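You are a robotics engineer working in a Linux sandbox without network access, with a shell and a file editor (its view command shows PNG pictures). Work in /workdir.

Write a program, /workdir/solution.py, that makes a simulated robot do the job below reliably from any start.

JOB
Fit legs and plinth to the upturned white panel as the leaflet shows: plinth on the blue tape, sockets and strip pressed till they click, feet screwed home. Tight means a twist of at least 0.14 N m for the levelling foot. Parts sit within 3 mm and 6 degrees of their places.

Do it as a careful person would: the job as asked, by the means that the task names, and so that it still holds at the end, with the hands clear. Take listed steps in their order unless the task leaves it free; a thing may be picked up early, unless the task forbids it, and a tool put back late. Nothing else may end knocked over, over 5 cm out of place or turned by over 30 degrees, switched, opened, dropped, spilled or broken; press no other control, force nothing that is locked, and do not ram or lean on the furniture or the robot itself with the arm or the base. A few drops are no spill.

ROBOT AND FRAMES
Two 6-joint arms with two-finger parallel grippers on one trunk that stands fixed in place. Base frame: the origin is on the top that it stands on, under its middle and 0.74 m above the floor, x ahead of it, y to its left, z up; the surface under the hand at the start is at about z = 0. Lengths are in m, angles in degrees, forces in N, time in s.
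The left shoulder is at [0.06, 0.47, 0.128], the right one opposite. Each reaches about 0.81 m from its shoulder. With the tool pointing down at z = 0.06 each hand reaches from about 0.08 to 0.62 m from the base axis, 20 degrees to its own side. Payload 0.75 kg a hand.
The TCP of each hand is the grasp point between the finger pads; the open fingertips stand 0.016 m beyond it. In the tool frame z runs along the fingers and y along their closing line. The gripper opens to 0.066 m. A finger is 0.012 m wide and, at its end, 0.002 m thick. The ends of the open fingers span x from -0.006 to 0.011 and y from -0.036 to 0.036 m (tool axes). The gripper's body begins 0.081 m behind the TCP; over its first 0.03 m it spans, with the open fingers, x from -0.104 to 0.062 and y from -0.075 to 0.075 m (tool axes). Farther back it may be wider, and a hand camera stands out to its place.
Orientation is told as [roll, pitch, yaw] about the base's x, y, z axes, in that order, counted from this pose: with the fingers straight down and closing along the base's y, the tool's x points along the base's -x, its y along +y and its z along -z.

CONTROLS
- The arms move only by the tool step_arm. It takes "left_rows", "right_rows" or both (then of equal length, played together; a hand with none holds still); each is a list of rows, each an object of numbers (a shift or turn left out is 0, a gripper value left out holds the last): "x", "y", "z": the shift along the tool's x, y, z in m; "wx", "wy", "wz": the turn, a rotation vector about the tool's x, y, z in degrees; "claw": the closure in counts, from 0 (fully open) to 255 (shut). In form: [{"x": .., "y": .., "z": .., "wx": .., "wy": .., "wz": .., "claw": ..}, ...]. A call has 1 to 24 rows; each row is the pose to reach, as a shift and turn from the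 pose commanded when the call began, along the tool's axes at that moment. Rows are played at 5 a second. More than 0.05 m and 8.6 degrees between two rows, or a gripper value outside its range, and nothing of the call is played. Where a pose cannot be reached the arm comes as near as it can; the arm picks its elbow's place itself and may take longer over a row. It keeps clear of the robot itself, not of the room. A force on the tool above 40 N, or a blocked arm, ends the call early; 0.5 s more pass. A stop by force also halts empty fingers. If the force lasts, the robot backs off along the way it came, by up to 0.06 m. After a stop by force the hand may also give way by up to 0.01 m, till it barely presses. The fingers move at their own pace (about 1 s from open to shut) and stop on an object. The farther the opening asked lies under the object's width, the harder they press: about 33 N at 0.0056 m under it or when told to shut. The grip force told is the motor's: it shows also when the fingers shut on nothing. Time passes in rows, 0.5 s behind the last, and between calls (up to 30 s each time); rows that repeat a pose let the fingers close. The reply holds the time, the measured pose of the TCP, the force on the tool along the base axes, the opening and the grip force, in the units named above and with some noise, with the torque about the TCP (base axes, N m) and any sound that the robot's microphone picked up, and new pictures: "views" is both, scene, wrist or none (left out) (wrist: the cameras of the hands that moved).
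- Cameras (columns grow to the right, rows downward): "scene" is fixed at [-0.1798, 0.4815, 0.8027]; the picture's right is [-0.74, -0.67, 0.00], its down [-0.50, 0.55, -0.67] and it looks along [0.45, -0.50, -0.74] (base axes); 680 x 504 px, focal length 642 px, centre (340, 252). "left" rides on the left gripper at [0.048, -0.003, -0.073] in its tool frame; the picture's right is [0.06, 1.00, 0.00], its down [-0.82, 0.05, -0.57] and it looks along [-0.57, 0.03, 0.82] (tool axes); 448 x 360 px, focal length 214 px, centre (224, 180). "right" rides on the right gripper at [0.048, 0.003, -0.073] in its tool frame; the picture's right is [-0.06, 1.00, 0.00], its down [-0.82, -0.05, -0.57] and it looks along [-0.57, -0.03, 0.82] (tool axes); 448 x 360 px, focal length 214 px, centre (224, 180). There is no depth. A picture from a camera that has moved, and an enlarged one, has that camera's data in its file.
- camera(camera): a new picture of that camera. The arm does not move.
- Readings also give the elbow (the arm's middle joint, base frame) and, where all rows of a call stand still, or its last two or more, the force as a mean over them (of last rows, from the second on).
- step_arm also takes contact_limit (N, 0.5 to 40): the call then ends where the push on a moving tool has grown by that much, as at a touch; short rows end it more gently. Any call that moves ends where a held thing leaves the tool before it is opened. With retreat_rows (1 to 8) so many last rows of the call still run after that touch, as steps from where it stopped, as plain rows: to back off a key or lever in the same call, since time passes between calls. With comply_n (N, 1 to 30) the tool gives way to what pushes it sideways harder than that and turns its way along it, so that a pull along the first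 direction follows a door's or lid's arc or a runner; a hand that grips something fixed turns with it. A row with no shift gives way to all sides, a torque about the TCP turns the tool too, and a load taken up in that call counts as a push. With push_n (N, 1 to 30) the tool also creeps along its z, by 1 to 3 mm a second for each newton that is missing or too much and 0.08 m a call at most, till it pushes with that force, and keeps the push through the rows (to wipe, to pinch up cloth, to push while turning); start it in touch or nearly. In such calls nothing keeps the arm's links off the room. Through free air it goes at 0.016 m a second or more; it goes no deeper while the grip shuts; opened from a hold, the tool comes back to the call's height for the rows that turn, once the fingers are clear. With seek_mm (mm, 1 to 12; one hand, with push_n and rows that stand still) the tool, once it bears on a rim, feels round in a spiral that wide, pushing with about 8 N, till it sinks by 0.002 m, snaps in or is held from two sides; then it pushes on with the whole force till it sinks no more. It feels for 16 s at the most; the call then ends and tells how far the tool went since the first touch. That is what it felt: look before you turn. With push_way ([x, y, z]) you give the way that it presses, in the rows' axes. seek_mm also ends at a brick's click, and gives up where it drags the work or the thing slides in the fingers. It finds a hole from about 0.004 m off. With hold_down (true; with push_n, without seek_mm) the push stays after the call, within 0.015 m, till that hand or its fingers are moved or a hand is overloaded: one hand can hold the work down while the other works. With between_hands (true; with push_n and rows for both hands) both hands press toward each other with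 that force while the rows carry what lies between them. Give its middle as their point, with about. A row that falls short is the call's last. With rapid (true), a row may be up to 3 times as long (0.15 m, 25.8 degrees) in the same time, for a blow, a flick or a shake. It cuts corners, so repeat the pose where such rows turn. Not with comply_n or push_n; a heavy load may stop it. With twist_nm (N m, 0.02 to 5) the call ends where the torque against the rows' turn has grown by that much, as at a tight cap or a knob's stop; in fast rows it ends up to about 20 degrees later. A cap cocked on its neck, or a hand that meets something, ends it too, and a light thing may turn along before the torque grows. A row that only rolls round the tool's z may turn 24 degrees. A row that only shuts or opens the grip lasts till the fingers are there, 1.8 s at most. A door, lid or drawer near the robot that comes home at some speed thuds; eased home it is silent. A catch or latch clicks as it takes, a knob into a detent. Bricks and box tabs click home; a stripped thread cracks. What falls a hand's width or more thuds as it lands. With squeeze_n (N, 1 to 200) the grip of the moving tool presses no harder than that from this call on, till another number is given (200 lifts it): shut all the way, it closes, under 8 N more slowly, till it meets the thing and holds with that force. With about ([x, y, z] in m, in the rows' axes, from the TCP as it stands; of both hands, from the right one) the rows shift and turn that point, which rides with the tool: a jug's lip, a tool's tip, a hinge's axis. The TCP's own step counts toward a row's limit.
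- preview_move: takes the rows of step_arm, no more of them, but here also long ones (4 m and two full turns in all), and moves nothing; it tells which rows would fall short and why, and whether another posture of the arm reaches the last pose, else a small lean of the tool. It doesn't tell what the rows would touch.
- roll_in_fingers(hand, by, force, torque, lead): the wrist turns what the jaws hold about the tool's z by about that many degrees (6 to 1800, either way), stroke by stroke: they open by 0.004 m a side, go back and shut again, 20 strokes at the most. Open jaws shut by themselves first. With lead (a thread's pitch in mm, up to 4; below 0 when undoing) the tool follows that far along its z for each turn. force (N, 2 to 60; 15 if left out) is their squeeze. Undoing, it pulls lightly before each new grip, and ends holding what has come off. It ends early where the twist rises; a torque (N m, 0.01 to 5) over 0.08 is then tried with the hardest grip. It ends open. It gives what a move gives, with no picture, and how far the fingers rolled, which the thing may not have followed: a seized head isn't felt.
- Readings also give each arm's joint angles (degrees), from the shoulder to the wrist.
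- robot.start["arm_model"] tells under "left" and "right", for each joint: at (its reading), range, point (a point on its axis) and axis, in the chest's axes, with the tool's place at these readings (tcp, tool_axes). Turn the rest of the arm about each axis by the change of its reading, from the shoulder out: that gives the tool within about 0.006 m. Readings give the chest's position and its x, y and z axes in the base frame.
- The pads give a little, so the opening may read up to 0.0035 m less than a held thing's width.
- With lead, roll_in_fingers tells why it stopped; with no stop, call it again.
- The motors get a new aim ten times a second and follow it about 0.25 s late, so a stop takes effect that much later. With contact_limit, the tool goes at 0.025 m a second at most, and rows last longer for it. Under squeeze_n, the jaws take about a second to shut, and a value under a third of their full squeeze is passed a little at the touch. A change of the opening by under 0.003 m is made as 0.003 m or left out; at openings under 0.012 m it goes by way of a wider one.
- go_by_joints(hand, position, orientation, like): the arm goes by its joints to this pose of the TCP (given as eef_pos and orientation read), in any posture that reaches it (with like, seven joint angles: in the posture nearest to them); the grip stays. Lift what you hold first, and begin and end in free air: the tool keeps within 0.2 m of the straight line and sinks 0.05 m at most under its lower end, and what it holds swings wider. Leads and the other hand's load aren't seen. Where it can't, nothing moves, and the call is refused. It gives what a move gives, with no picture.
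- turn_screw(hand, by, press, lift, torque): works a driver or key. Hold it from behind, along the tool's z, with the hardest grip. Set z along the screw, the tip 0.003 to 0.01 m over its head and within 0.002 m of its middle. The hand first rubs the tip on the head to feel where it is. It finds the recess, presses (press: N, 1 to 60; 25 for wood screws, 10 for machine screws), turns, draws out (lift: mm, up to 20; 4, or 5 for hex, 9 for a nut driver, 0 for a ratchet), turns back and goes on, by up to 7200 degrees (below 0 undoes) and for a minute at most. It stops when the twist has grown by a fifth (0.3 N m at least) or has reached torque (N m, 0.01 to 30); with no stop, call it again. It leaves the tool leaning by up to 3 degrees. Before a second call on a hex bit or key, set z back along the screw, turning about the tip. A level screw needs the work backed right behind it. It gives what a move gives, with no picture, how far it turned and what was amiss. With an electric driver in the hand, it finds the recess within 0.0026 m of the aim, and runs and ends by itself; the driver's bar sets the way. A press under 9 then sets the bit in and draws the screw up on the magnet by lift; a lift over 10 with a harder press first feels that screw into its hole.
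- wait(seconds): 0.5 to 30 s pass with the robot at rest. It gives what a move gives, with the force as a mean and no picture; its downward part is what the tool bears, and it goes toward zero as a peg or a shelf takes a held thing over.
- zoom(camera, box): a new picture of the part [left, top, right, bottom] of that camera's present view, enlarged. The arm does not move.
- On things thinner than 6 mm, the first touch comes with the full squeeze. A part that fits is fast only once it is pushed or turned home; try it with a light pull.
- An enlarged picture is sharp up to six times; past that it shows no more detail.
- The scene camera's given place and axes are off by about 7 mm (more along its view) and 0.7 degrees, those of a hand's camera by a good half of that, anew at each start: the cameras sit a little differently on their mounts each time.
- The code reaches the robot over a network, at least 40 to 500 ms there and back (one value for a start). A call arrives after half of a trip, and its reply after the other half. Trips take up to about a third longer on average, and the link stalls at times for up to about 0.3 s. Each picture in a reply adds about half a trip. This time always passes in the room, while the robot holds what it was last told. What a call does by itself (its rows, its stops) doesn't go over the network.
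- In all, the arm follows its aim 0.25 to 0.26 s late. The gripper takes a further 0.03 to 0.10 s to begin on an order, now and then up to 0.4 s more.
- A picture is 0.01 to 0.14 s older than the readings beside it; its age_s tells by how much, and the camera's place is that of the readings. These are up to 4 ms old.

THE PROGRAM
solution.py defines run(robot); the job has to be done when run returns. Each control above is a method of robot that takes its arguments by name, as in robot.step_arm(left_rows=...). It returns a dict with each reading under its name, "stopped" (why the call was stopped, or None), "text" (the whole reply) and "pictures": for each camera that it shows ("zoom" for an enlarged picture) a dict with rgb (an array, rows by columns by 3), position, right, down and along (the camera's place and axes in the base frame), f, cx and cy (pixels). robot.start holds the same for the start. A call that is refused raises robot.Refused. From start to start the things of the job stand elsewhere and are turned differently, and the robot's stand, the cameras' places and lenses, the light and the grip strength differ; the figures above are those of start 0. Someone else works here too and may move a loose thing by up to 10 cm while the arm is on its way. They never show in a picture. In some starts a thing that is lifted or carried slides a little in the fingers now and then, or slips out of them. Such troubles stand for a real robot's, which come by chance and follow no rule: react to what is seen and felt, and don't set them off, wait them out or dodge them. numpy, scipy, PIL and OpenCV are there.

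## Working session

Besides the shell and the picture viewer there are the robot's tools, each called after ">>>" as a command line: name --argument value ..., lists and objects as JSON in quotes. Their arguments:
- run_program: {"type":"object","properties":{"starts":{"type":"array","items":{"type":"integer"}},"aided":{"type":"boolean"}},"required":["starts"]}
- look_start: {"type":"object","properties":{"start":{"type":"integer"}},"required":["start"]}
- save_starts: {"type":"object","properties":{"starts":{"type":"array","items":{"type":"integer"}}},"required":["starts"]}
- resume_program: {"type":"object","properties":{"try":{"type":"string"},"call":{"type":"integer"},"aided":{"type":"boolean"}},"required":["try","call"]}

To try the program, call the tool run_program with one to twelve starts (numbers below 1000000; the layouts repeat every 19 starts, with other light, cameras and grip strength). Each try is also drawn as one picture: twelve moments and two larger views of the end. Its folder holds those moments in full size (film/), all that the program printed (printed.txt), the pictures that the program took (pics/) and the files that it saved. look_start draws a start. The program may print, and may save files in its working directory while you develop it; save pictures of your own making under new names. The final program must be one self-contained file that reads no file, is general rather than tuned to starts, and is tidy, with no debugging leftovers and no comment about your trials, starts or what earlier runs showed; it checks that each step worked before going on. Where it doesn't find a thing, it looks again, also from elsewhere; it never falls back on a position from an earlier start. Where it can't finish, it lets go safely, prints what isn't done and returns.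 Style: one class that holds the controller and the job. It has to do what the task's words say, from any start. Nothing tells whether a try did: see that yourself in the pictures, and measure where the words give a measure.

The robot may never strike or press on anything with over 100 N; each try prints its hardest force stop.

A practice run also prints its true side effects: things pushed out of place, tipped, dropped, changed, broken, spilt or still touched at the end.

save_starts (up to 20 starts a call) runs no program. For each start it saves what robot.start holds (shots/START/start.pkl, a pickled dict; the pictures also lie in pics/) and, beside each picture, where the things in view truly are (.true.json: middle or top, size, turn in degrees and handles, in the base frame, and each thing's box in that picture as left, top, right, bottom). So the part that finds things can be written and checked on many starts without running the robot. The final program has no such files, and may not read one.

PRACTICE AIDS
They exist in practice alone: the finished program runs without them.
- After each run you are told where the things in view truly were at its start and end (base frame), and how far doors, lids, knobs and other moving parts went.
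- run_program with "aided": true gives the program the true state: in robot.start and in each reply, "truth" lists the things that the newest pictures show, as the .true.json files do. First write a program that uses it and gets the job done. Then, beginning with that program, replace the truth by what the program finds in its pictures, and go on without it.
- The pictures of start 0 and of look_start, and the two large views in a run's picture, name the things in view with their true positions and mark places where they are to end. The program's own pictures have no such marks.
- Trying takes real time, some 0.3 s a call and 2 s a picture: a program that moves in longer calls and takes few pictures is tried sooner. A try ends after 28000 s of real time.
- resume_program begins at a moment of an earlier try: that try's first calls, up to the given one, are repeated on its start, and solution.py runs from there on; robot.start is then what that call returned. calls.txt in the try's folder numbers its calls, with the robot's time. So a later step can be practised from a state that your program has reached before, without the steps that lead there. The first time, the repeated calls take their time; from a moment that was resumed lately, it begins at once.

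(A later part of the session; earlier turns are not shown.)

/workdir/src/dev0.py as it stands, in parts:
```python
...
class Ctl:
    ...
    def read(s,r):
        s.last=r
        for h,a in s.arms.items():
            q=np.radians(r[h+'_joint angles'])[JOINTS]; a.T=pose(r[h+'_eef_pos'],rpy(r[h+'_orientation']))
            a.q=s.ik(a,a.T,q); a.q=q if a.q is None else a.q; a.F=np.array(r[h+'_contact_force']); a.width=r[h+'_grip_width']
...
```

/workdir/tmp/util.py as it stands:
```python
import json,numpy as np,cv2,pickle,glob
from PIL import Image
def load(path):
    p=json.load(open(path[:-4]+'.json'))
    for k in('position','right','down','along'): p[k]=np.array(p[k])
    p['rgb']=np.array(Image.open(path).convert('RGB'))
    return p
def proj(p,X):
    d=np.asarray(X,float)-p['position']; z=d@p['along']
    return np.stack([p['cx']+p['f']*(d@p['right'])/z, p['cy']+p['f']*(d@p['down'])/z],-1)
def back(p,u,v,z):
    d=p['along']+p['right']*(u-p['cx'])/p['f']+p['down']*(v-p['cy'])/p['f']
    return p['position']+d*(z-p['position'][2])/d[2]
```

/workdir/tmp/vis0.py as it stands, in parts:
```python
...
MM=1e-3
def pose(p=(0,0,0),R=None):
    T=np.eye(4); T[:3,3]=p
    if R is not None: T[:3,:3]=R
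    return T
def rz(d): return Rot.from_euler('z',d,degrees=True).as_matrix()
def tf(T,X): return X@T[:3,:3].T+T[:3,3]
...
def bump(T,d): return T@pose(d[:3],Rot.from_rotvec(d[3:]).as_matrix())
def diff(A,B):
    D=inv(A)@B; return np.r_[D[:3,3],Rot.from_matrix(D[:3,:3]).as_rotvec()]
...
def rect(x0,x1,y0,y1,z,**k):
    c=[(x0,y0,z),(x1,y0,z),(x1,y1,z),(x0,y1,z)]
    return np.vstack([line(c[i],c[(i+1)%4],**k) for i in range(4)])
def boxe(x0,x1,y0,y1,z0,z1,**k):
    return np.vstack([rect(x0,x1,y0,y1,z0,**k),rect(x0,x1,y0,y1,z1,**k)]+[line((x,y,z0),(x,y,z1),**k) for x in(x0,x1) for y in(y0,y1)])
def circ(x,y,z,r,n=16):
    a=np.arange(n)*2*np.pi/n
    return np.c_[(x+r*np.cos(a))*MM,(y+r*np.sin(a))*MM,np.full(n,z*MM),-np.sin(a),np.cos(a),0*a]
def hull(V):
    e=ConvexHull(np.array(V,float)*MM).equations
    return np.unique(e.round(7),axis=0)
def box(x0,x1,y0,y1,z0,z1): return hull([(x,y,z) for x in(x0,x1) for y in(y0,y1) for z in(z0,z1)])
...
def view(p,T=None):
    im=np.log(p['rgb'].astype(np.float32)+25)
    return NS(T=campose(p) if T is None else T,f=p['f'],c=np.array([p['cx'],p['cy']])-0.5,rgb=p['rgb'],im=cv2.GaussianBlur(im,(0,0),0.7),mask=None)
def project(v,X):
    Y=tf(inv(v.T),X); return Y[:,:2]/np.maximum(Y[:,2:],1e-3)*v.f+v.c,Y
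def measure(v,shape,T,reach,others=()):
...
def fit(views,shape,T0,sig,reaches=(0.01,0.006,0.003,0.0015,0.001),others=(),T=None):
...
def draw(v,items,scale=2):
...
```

View /workdir/tmp/a.png

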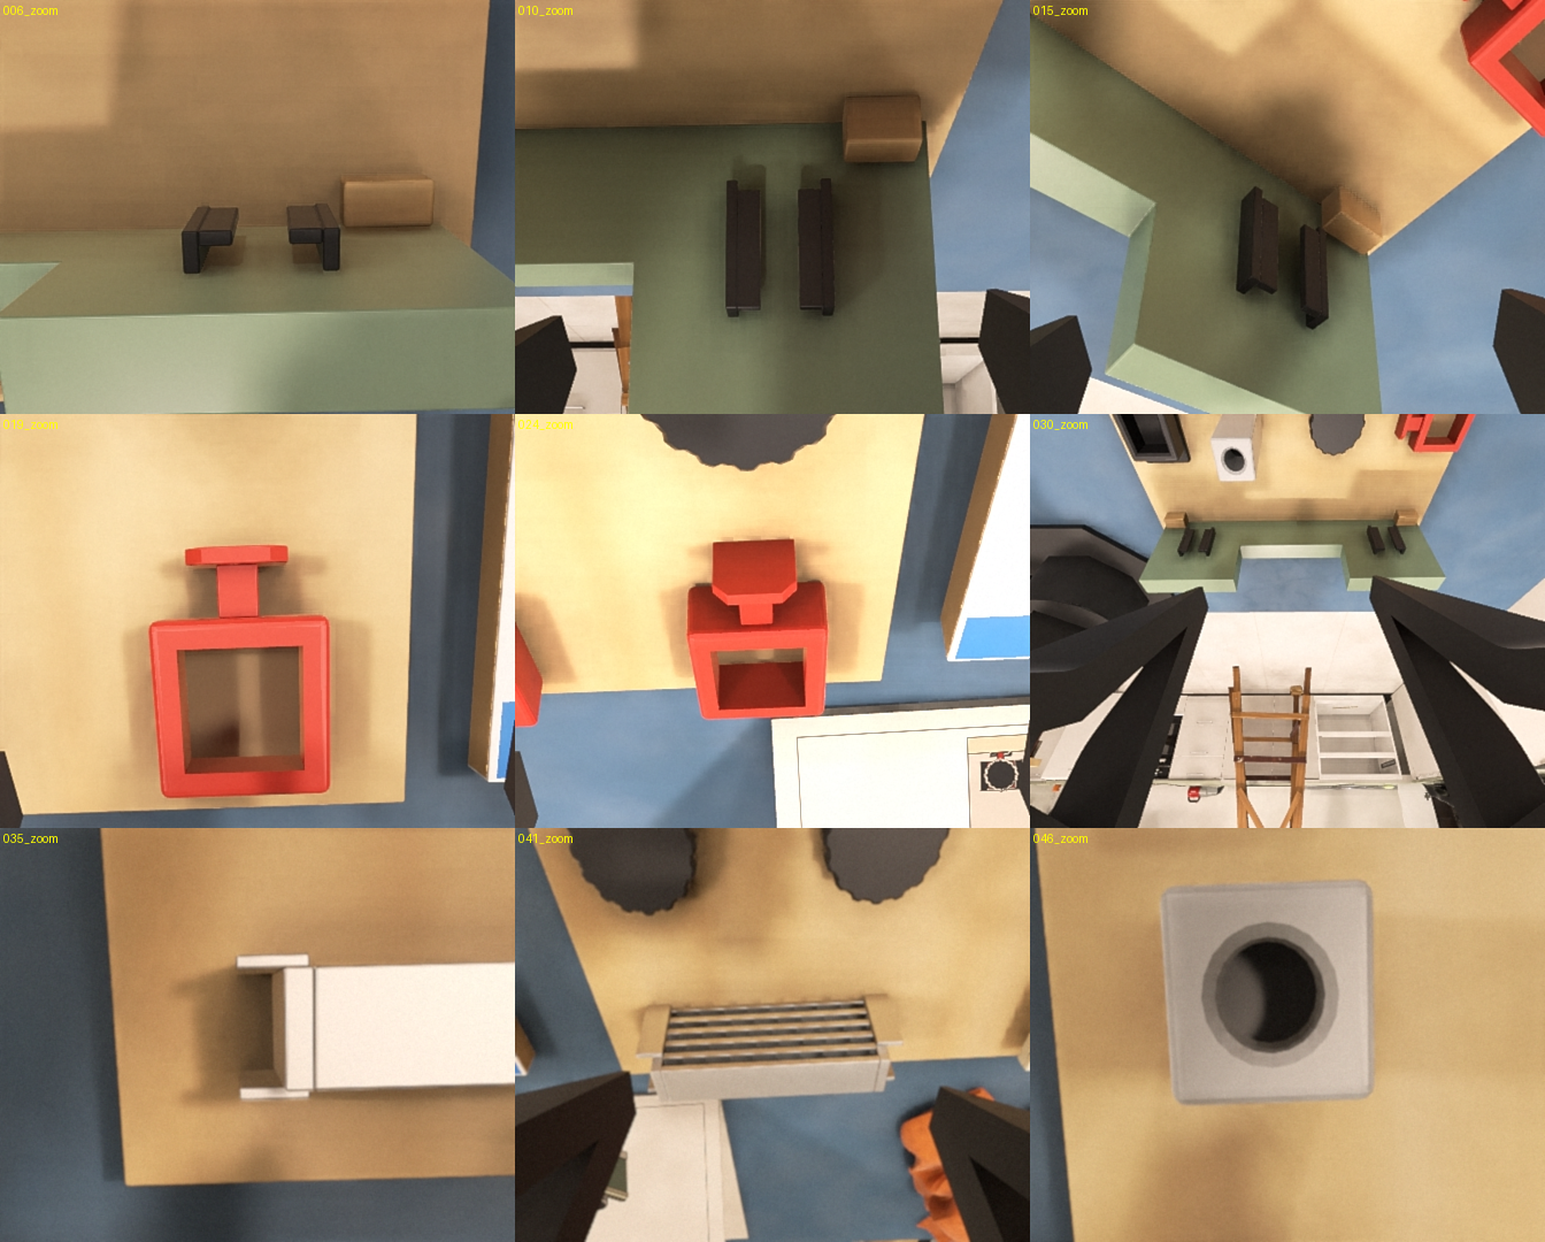

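```bash
cd /workdir; cat > tmp/pfit.py <<'E'
import sys; sys.path.insert(0,'/workdir/tmp')
import vis0
from vis0 import *
import util,glob,pickle
from PIL import Image
from scipy.optimize import least_squares
np.set_printoptions(precision=2,suppress=True,linewidth=160)
def line(a,b,step=2.0,trim=1.0,n=9):
    a,b=np.array(a,float),np.array(b,float); L=np.linalg.norm(b-a)
    t=(b-a)/L; s=np.linspace(0.12*L,0.88*L,n)
    return np.c_[(a+s[:,None]*t)*MM,np.tile(t,(n,1))]
vis0.line=line
def pfit(make,P0,free,views,Ts,sig,reaches=(0.002,0.0012,0.0008,0.0006),psig=1.5):
    P=dict(P0); Ts=[T.copy() for T in Ts]; T0=[T.copy() for T in Ts]
    for reach in reaches:
        sh=make(**P); ms=[measure(v,sh,T,reach) for v,T in zip(views,Ts)]
        def res(x):
            Q=dict(P); Q.update(zip(free,x)); E=make(**Q,noblocks=True).edges; o=[(x[:len(free)]-[P0[k] for k in free])/psig*0.3]
            for k,(v,T,m) in enumerate(zip(views,Ts,ms)):
                Tn=bump(T,x[len(free)+6*k:][:6]*1e-3); u,_=project(v,tf(Tn,E[m.i,:3]))
                o.append(((m.q-u)*m.n).sum(1)*np.sqrt(m.w)); o.append(diff(T0[k],Tn)/sig*0.5)
            return np.concatenate(o)
        s=least_squares(res,np.r_[[P[k] for k in free],np.zeros(6*len(Ts))],loss='cauchy',f_scale=0.7,max_nfev=12)
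        P.update(zip(free,s.x)); Ts=[bump(T,s.x[len(free)+6*k:][:6]*1e-3) for k,T in enumerate(Ts)]
    print({k:round(float(P[k]),2) for k in free},'median res',np.median(np.abs(s.fun)).round(2))
    return P,Ts
def show(views,sh,Ts,out,cols=3,scale=1.15):
    ims=[cv2.resize(draw(v,[(sh,T)]),(int(448*scale),int(360*scale)),interpolation=cv2.INTER_AREA) for v,T in zip(views,Ts)]
    while len(ims)%cols: ims.append(0*ims[0])
    Image.fromarray(np.vstack([np.hstack(ims[i:i+cols]) for i in range(0,len(ims),cols)])).save(out)
def V(path): return view(util.load(path))
def pnp(v,X,U,T):
    X=np.array(X)*MM
    s=least_squares(lambda d:np.r_[(project(v,tf(bump(T,d),X))[0]-U).ravel(),d[3:]*20,d[:3]*50],np.zeros(6)); return bump(T,s.x)
E
cat > tmp/f1.py <<'E'
from pfit import *
# panel
log=pickle.load(open('runs/005_start2/log.pkl','rb'))
ps=[r['pictures']['right'] for n,k,r,c,l in log if r.get('pictures') and 'right' in r['pictures']]
G=cv2.dilate((np.median([p['rgb'].max(2) for p in ps],0)<70).astype(np.uint8),np.ones((7,7)))>0
def panel(hx=90,yf=70,yb=70,d=16,r=5,t1=103,W=120,noblocks=False):
    E=[line((-132,-W,0),(132,-W,0),n=30),line((-132,W,0),(132,W,0),n=30),line((-132,-W,0),(-132,W,0),n=30),line((132,-W,0),(132,W,0),n=30),line((-130,-t1,0),(130,-t1,0),n=30)]+[circ(sx*(hx+e),y,0,r,12) for sx in(-1,1) for y in(-yf,yb) for e in(-d,d)]
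    return NS(edges=np.vstack(E),blocks=[] if noblocks else [box(-132,132,-120,120,-18,0)])
vs=[view(ps[i]) for i in(0,1,2,7,11,12,13)]
for v in vs: v.mask=G
Ts=[fit([v],panel(),pose([0.366,0.0,0.018],rz(88)),[.01,.01,.01,.04,.04,.04],reaches=(0.012,0.008,0.006,0.004,0.003,0.002,0.002,0.002)).T for v in vs]
pfit(panel,dict(hx=90,yf=70,yb=70,d=16,r=5,t1=103),['hx','yf','yb','d','r','t1'],vs,Ts,np.array([.01,.01,.01,.04,.04,.04]),reaches=(0.003,0.002,0.002))
# collar: origin centre of underside, tongue toward -y
def collar(i=12.6,nw=4,ny=28,hw=10,hy=31,cz=14,cw=7,nz=18,o=18,noblocks=False):
    E=[rect(-o,o,-o,o,18),rect(-o,o,-o,o,0),rect(-i,i,-i,i,18),rect(-i,i,-i,i,0)]+[line((s*nw,-18,nz),(s*nw,-ny,nz)) for s in(-1,1)]
    for y in(-ny,-hy):
        c=[(-hw,y,0),(hw,y,0),(hw,y,cz),(cw,y,18),(-cw,y,18),(-hw,y,cz)]
        E+=[line(c[k],c[(k+1)%6]) for k in range(6)]
    B=[] if noblocks else [box(-o,o,i,o,0,18),box(-o,o,-o,-i,0,18),box(i,o,-o,o,0,18),box(-o,-i,-o,o,0,18),box(-nw,nw,-ny,-18,0,nz),hull([(x,y,z) for y in(-ny,-hy) for x,z in[(-hw,0),(hw,0),(hw,cz),(cw,18),(-cw,18),(-hw,cz)]])]
    return NS(edges=np.vstack(E),blocks=B)
vs=[V('runs/009_start2/pics/019_zoom.png'),V('runs/009_start2/pics/024_zoom.png'),V('runs/004_start2/pics/012_zoom.png')]
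T=pose([0.457,-0.18,0.022],rz(-89))
X=[(18,-18,18),(-18,-18,18),(-18,18,18),(18,18,18)]
Ts=[pnp(vs[0],X,(np.array([(149,622),(331,616),(329,793),(162,798)])-[0,414])/1.15,T),pnp(vs[1],X,(np.array([(690,632),(828,627),(825,714),(702,719)])-[515,414])/1.15,T),pnp(vs[2],X,np.array([(222,201),(126,176),(151,80),(251,106)]),T)]
Ts=[fit([v],collar(),T,[.005]*3+[.05]*3,reaches=(0.002,0.001,0.001)).T for v,T in zip(vs,Ts)]
P,Ts=pfit(collar,dict(i=12.6,nw=4,ny=28,hw=10,hy=31,cz=14,cw=7,nz=18),['i','nw','ny','hw','hy','cz','cw','nz'],vs,Ts,np.array([.005]*3+[.05]*3))
A=(vs,collar(**P),Ts)
def plinth(t=16,nx=50,nz=44,rx=90,ro=14,ri=11,rg=5,z0=18,z1=66,lz=22,ld=3,noblocks=False):
    E=[]; B=[]
    for y in(-t/2,t/2):
        c=[(-132,y,0),(132,y,0),(132,y,88),(nx,y,88),(nx,y,nz),(-nx,y,nz),(-nx,y,88),(-132,y,88)]
        E+=[line(c[k],c[(k+1)%8],n=20) for k in range(8)]
    E+=[line((x,-t/2,z),(x,t/2,z)) for x,y,z in c]
    y1=24-t/2
    bs=[(-132,132,-t/2,t/2,0,nz),(nx,132,-t/2,t/2,0,88),(-132,-nx,-t/2,t/2,0,88)]
    for sx in(-1,1):
        for s in(-1,1):
            a=sorted([sx*rx+s*ro,sx*rx+s*ri]); b=sorted([sx*rx+s*ri,sx*rx+s*rg])
            for q in((*a,t/2,y1,z0,z1),(*b,y1-ld,y1,lz,z1)): bs.append(q); E.append(boxe(*q))
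    return NS(edges=np.vstack(E),blocks=[] if noblocks else [box(*q) for q in bs])
vs=[V(f'runs/009_start2/pics/{k}_zoom.png') for k in('006','010','015','030')]
T=pose([0.344,-0.359,0.022],rz(1))
Ts=[pnp(vs[0],[(76,8,66),(104,8,66),(76,16,66),(104,16,66),(50,8,44)],np.array([(184,273),(340,269),(183,232),(340,228),(60,263)])/1.15,T),
 pnp(vs[1],[(76,16,66),(104,16,66),(132,8,0),(50,8,44)],(np.array([(726,307),(834,307),(926,122),(633,263)])-[515,0])/1.15,T),
 pnp(vs[2],[(50,8,44),(50,8,88),(50,-8,88),(50,-8,44),(132,8,0)],(np.array([(1155,203),(1134,345),(1106,374),(1130,236),(1368,254)])-[1030,0])/1.15,T),
 pnp(vs[3],[(-132,8,88),(132,8,88),(-50,8,44),(50,8,44),(132,8,0)],(np.array([(1141,580),(1445,576),(1241,546),(1341,544),(1418,521)])-[1030,414])/1.15,T)]
Ts=[fit([v],plinth(),T,[.005]*3+[.05]*3,reaches=(0.003,0.002,0.001)).T for v,T in zip(vs,Ts)]
P0=dict(t=16,nx=50,nz=44,rx=90,ro=14,ri=11,rg=5,z0=18,z1=66,lz=22,ld=3)
P,Ts=pfit(plinth,P0,list(P0),vs,Ts,np.array([.005]*3+[.05]*3),reaches=(0.004,0.003,0.002,0.001,0.0008),psig=3)
show(A[0],A[1],A[2],'tmp/b.png'); show(vs[:3],plinth(**P),Ts,'tmp/c.png')
Image.fromarray(np.vstack([np.array(Image.open(f'tmp/{k}.png')) for k in 'bc'])).save('tmp/a.png')
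E
cd /workdir; PYTHONPATH=tmp python3 tmp/f1.py
```

```text
Traceback (most recent call last):
  File "/workdir/tmp/f1.py", line 1, in <module>
    from pfit import *
  File "/workdir/tmp/pfit.py", line 2, in <module>
    import vis0
  File "/workdir/tmp/vis0.py", line 1, in <module>
    import numpy as np, cv2
ModuleNotFoundError: No module named 'cv2'
```

View /workdir/tmp/a.png

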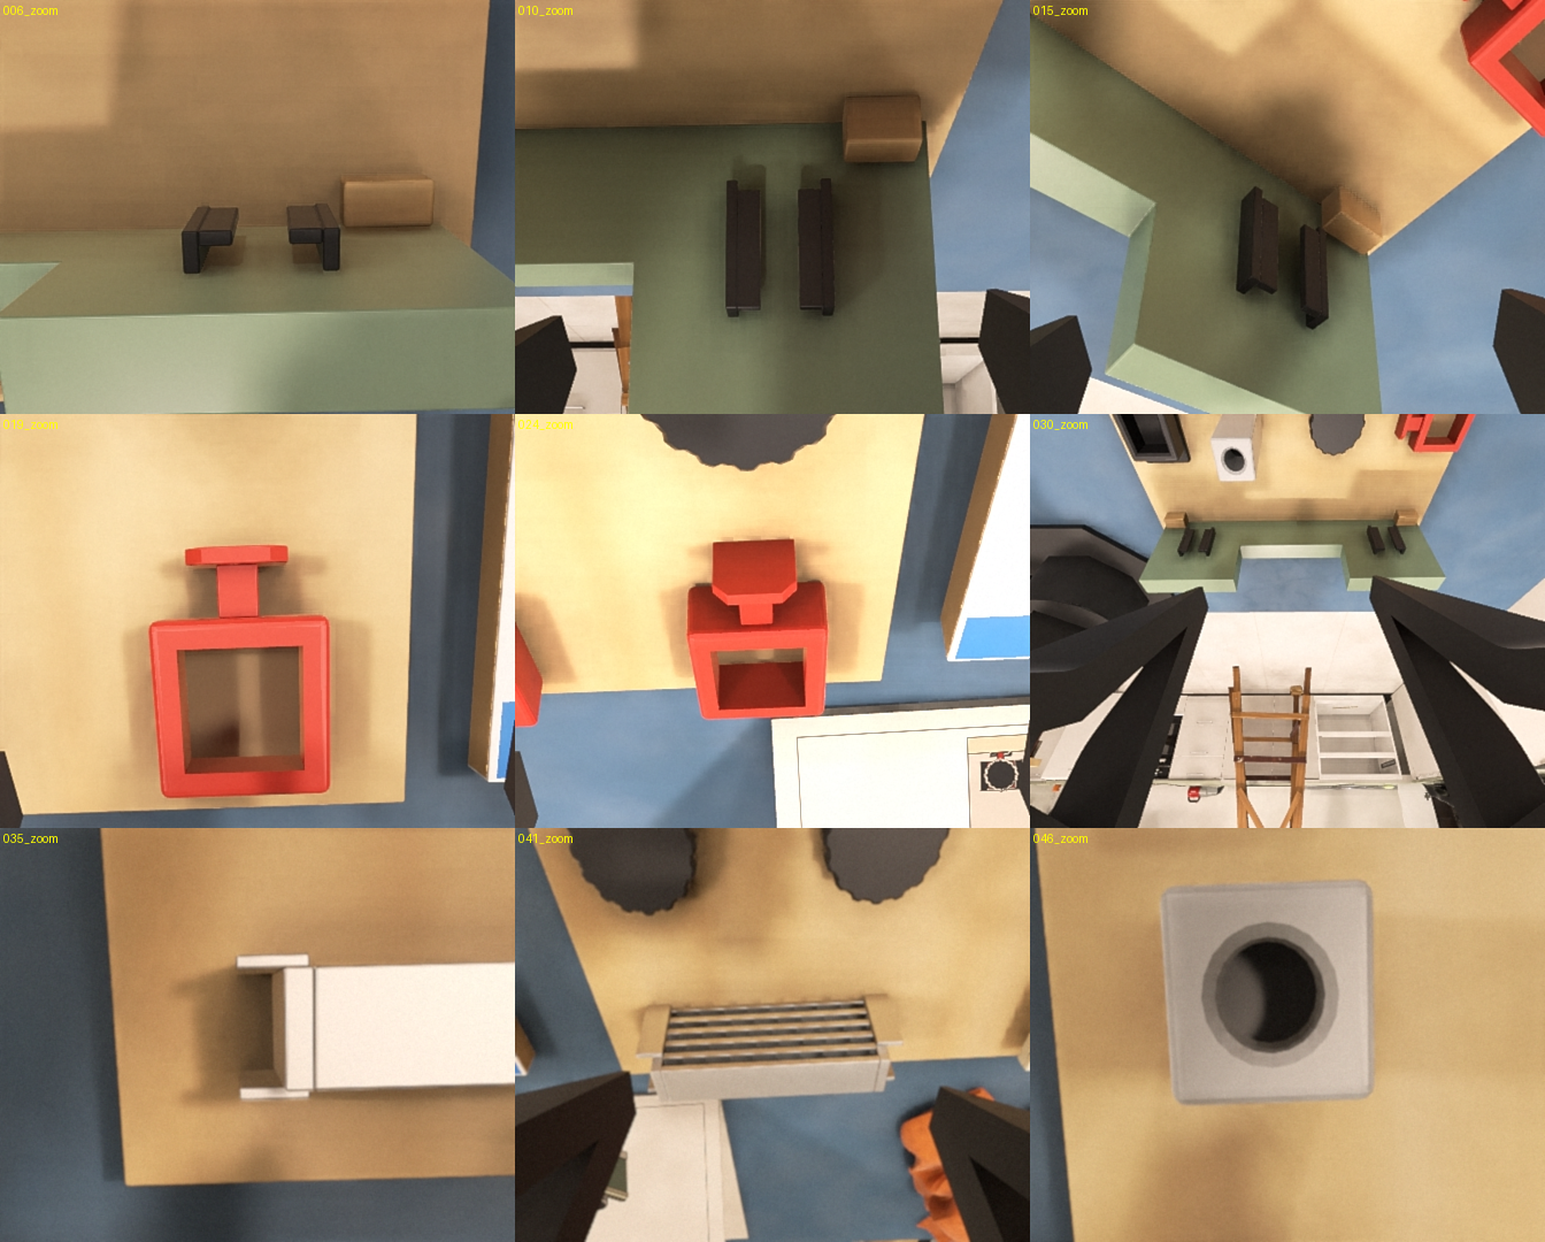

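```bash
cd /workdir; python3 tmp/f1.py
```

```text
{'hx': 89.74, 'yf': 69.36, 'yb': 70.0, 'd': 15.97, 'r': 4.56, 't1': 100.74} median res 0.14
{'i': 12.66, 'nw': 4.0, 'ny': 28.37, 'hw': 10.15, 'hy': 31.43, 'cz': 14.15, 'cw': 6.56, 'nz': 15.12} median res 0.32
{'t': 16.45, 'nx': 50.24, 'nz': 41.69, 'rx': 90.17, 'ro': 13.95, 'ri': 11.31, 'rg': 5.1, 'z0': 22.54, 'z1': 61.61, 'lz': 25.38, 'ld': 2.73} median res 0.3
```

View /workdir/tmp/a.png

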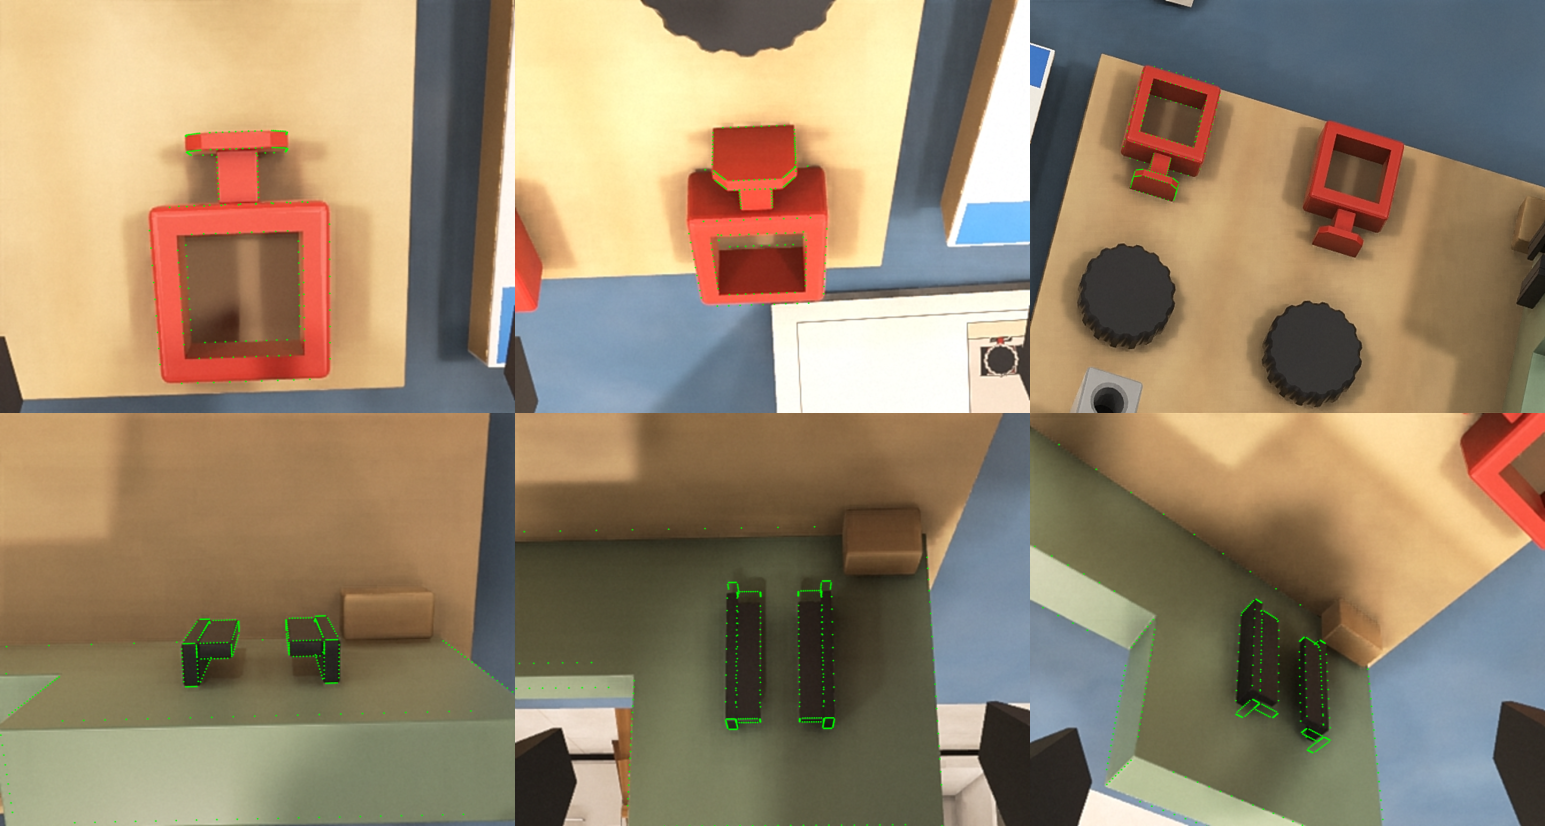

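```bash
cd /workdir; python3 - <<'E'
s=open('tmp/f1.py').read()
i=s.index('def plinth'); s='from pfit import *\n'+s[i:]
s=s.replace(',66)',',57)').replace(',44)',',43)').replace('z0=18,z1=66,lz=22','z0=21,z1=57,lz=24').replace('nz=44','nz=43').replace('reaches=(0.004,0.003,0.002,0.001,0.0008)','reaches=(0.002,0.002,0.001,0.001,0.0008)')
s=s[:s.index('show(A')]+"show(vs[:3],plinth(**P),Ts,'tmp/c.png')\n"
s+='''
def socket(b=17,i=12.6,m=14,fz=6,fl=4,cz=2,pr=4.6,px=16,noblocks=False):
    E=[boxe(-27,27,-19,19,0,fz),rect(-b,b,-b,b,28),rect(-b,b,-b,b,fz),rect(-m,m,-m,m,28),rect(-i,i,-i,i,28-cz),rect(-i,i,-i,i,fl)]+[line((x,y,fz),(x,y,28)) for x in(-b,b) for y in(-b,b)]
    B=[] if noblocks else [box(-27,27,-19,19,0,fl),box(-b,b,i,b,0,28-cz),box(-b,b,-b,-i,0,28-cz),box(i,b,-b,b,0,28-cz),box(-b,-i,-b,b,0,28-cz),box(-b,b,m,b,0,28),box(-b,b,-b,-m,0,28),box(m,b,-b,b,0,28),box(-b,-m,-b,b,0,28),box(-27,-i,-19,19,0,fz),box(i,27,-19,19,0,fz),box(-27,27,-19,-i,0,fz),box(-27,27,i,19,0,fz)]
    return NS(edges=np.vstack(E),blocks=B)
k=448*4/1500
vs=[V('runs/006_start18/pics/018_zoom.png'),V('runs/006_start3/pics/010_zoom.png'),V('runs/004_start2/pics/011_zoom.png'),V('runs/006_start1/pics/018_zoom.png')]
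Ts=[pnp(vs[0],[(27,19,0),(-27,19,0),(17,17,28),(-17,17,28),(17,17,6)],(np.array([(1316,643),(1245,803),(1373,727),(1332,820),(1322,700)])-[1125,602.5])*k,pose([0.167,-0.327,0.019],rz(-137+0)@Rot.from_euler('x',93,degrees=True).as_matrix())),
 pnp(vs[1],[(17,17,28),(-17,17,28),(-17,-17,28),(17,-17,28),(27,19,6)],(np.array([(996,1015),(884,1015),(887,1126),(993,1126),(1021,998)])-[750,904])*k,pose([0.173,-0.235,0.01],rz(156))),
 pnp(vs[2],[(17,17,28),(-17,17,28),(-17,-17,28),(17,-17,28),(27,-19,6)],(np.array([(1010,735),(912,711),(878,805),(978,831),(1016,860)])-[680,504]),pose([0.23,0.227,0.022],rz(-89))),
]
vs=vs[:3]
Ts=[fit([v],socket(),T,[.005]*3+[.05]*3,reaches=(0.003,0.002,0.001)).T for v,T in zip(vs,Ts)]
P0=dict(b=17,i=12.6,m=14,fz=6,fl=4,cz=2)
P,Ts=pfit(socket,P0,list(P0),vs,Ts,np.array([.005]*3+[.05]*3),psig=3)
show(vs,socket(**P),Ts,'tmp/b.png')
Image.fromarray(np.vstack([np.array(Image.open(f'tmp/{k}.png')) for k in 'bc'])).save('tmp/a.png')
'''
open('tmp/f2.py','w').write(s)
E
python3 tmp/f2.py
```

```text
{'t': 16.46, 'nx': 50.24, 'nz': 41.44, 'rx': 90.28, 'ro': 13.95, 'ri': 10.99, 'rg': 5.07, 'z0': 22.2, 'z1': 57.68, 'lz': 25.1, 'ld': 2.67} median res 0.31
{'b': 17.61, 'i': 12.6, 'm': 14.12, 'fz': 7.14, 'fl': 7.06, 'cz': 2.06} median res 0.28
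```

View /workdir/tmp/a.png

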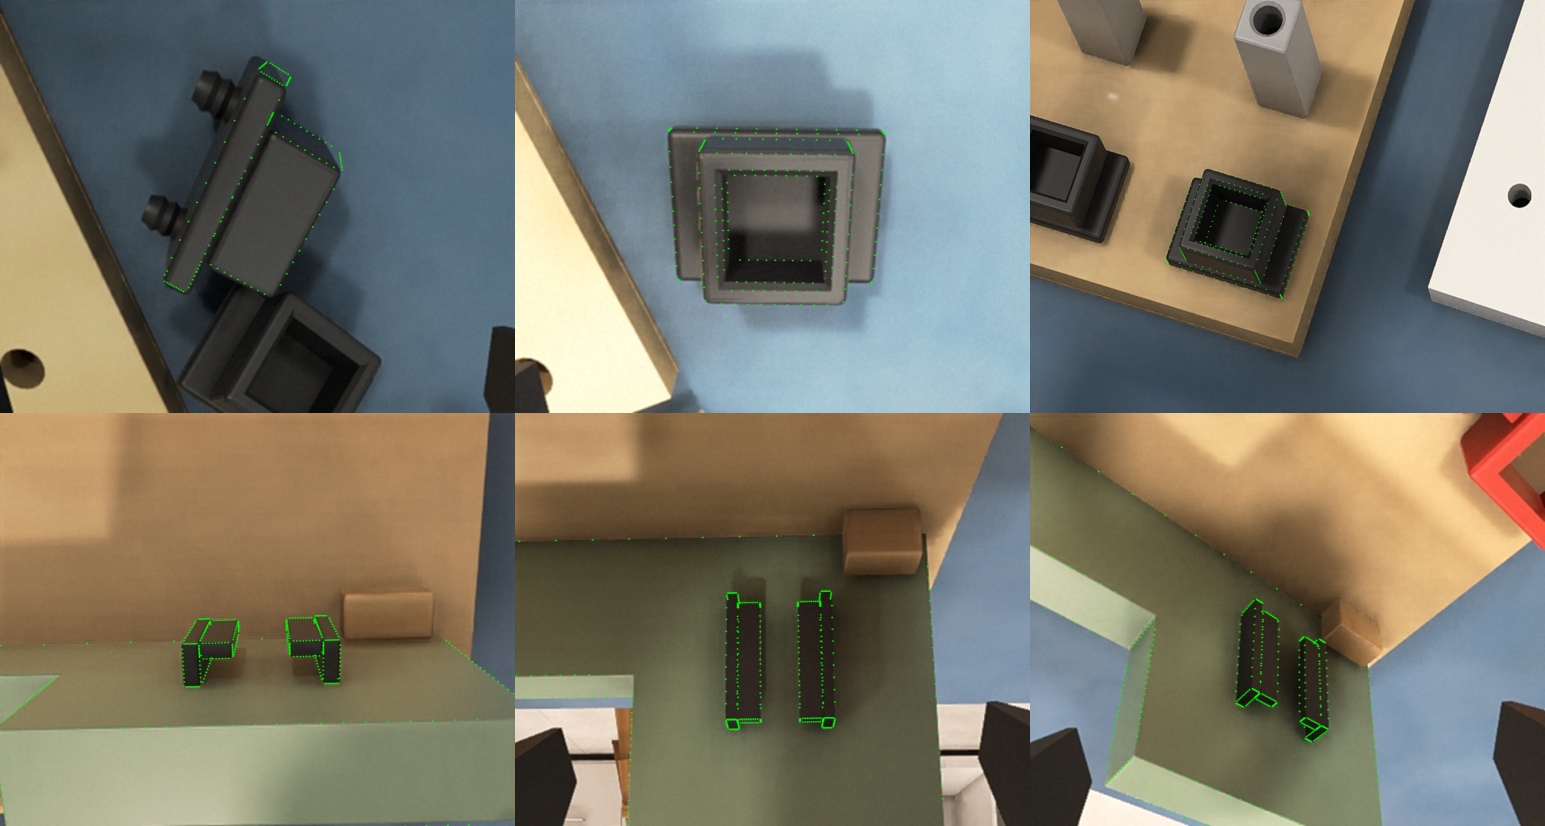

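```bash
cd /workdir; python3 - <<'E'
from PIL import Image, ImageDraw
import numpy as np,glob
fs=sorted(glob.glob('runs/007_start2/pics/*_right.png'))[1:6]; zs=sorted(glob.glob('runs/007_start2/pics/*_zoom.png'))
o=Image.new('RGB',(1792,1440))
for k,f in enumerate([fs[0],fs[2],zs[0],zs[3]]):
    a=np.array(Image.open(f)).astype(float); a=np.clip((a/110)**0.8,0,1)*255
    o.paste(Image.fromarray(a.astype(np.uint8)).resize((896,720),Image.BICUBIC),(896*(k%2),720*(k//2)))
o.resize((1344,1080),Image.LANCZOS).save('tmp/a.png'); print(fs,zs)
E
```

```text
['runs/007_start2/pics/033_right.png', 'runs/007_start2/pics/035_right.png', 'runs/007_start2/pics/038_right.png', 'runs/007_start2/pics/040_right.png', 'runs/007_start2/pics/042_right.png'] ['runs/007_start2/pics/034_zoom.png', 'runs/007_start2/pics/037_zoom.png', 'runs/007_start2/pics/039_zoom.png', 'runs/007_start2/pics/041_zoom.png', 'runs/007_start2/pics/043_zoom.png']
```

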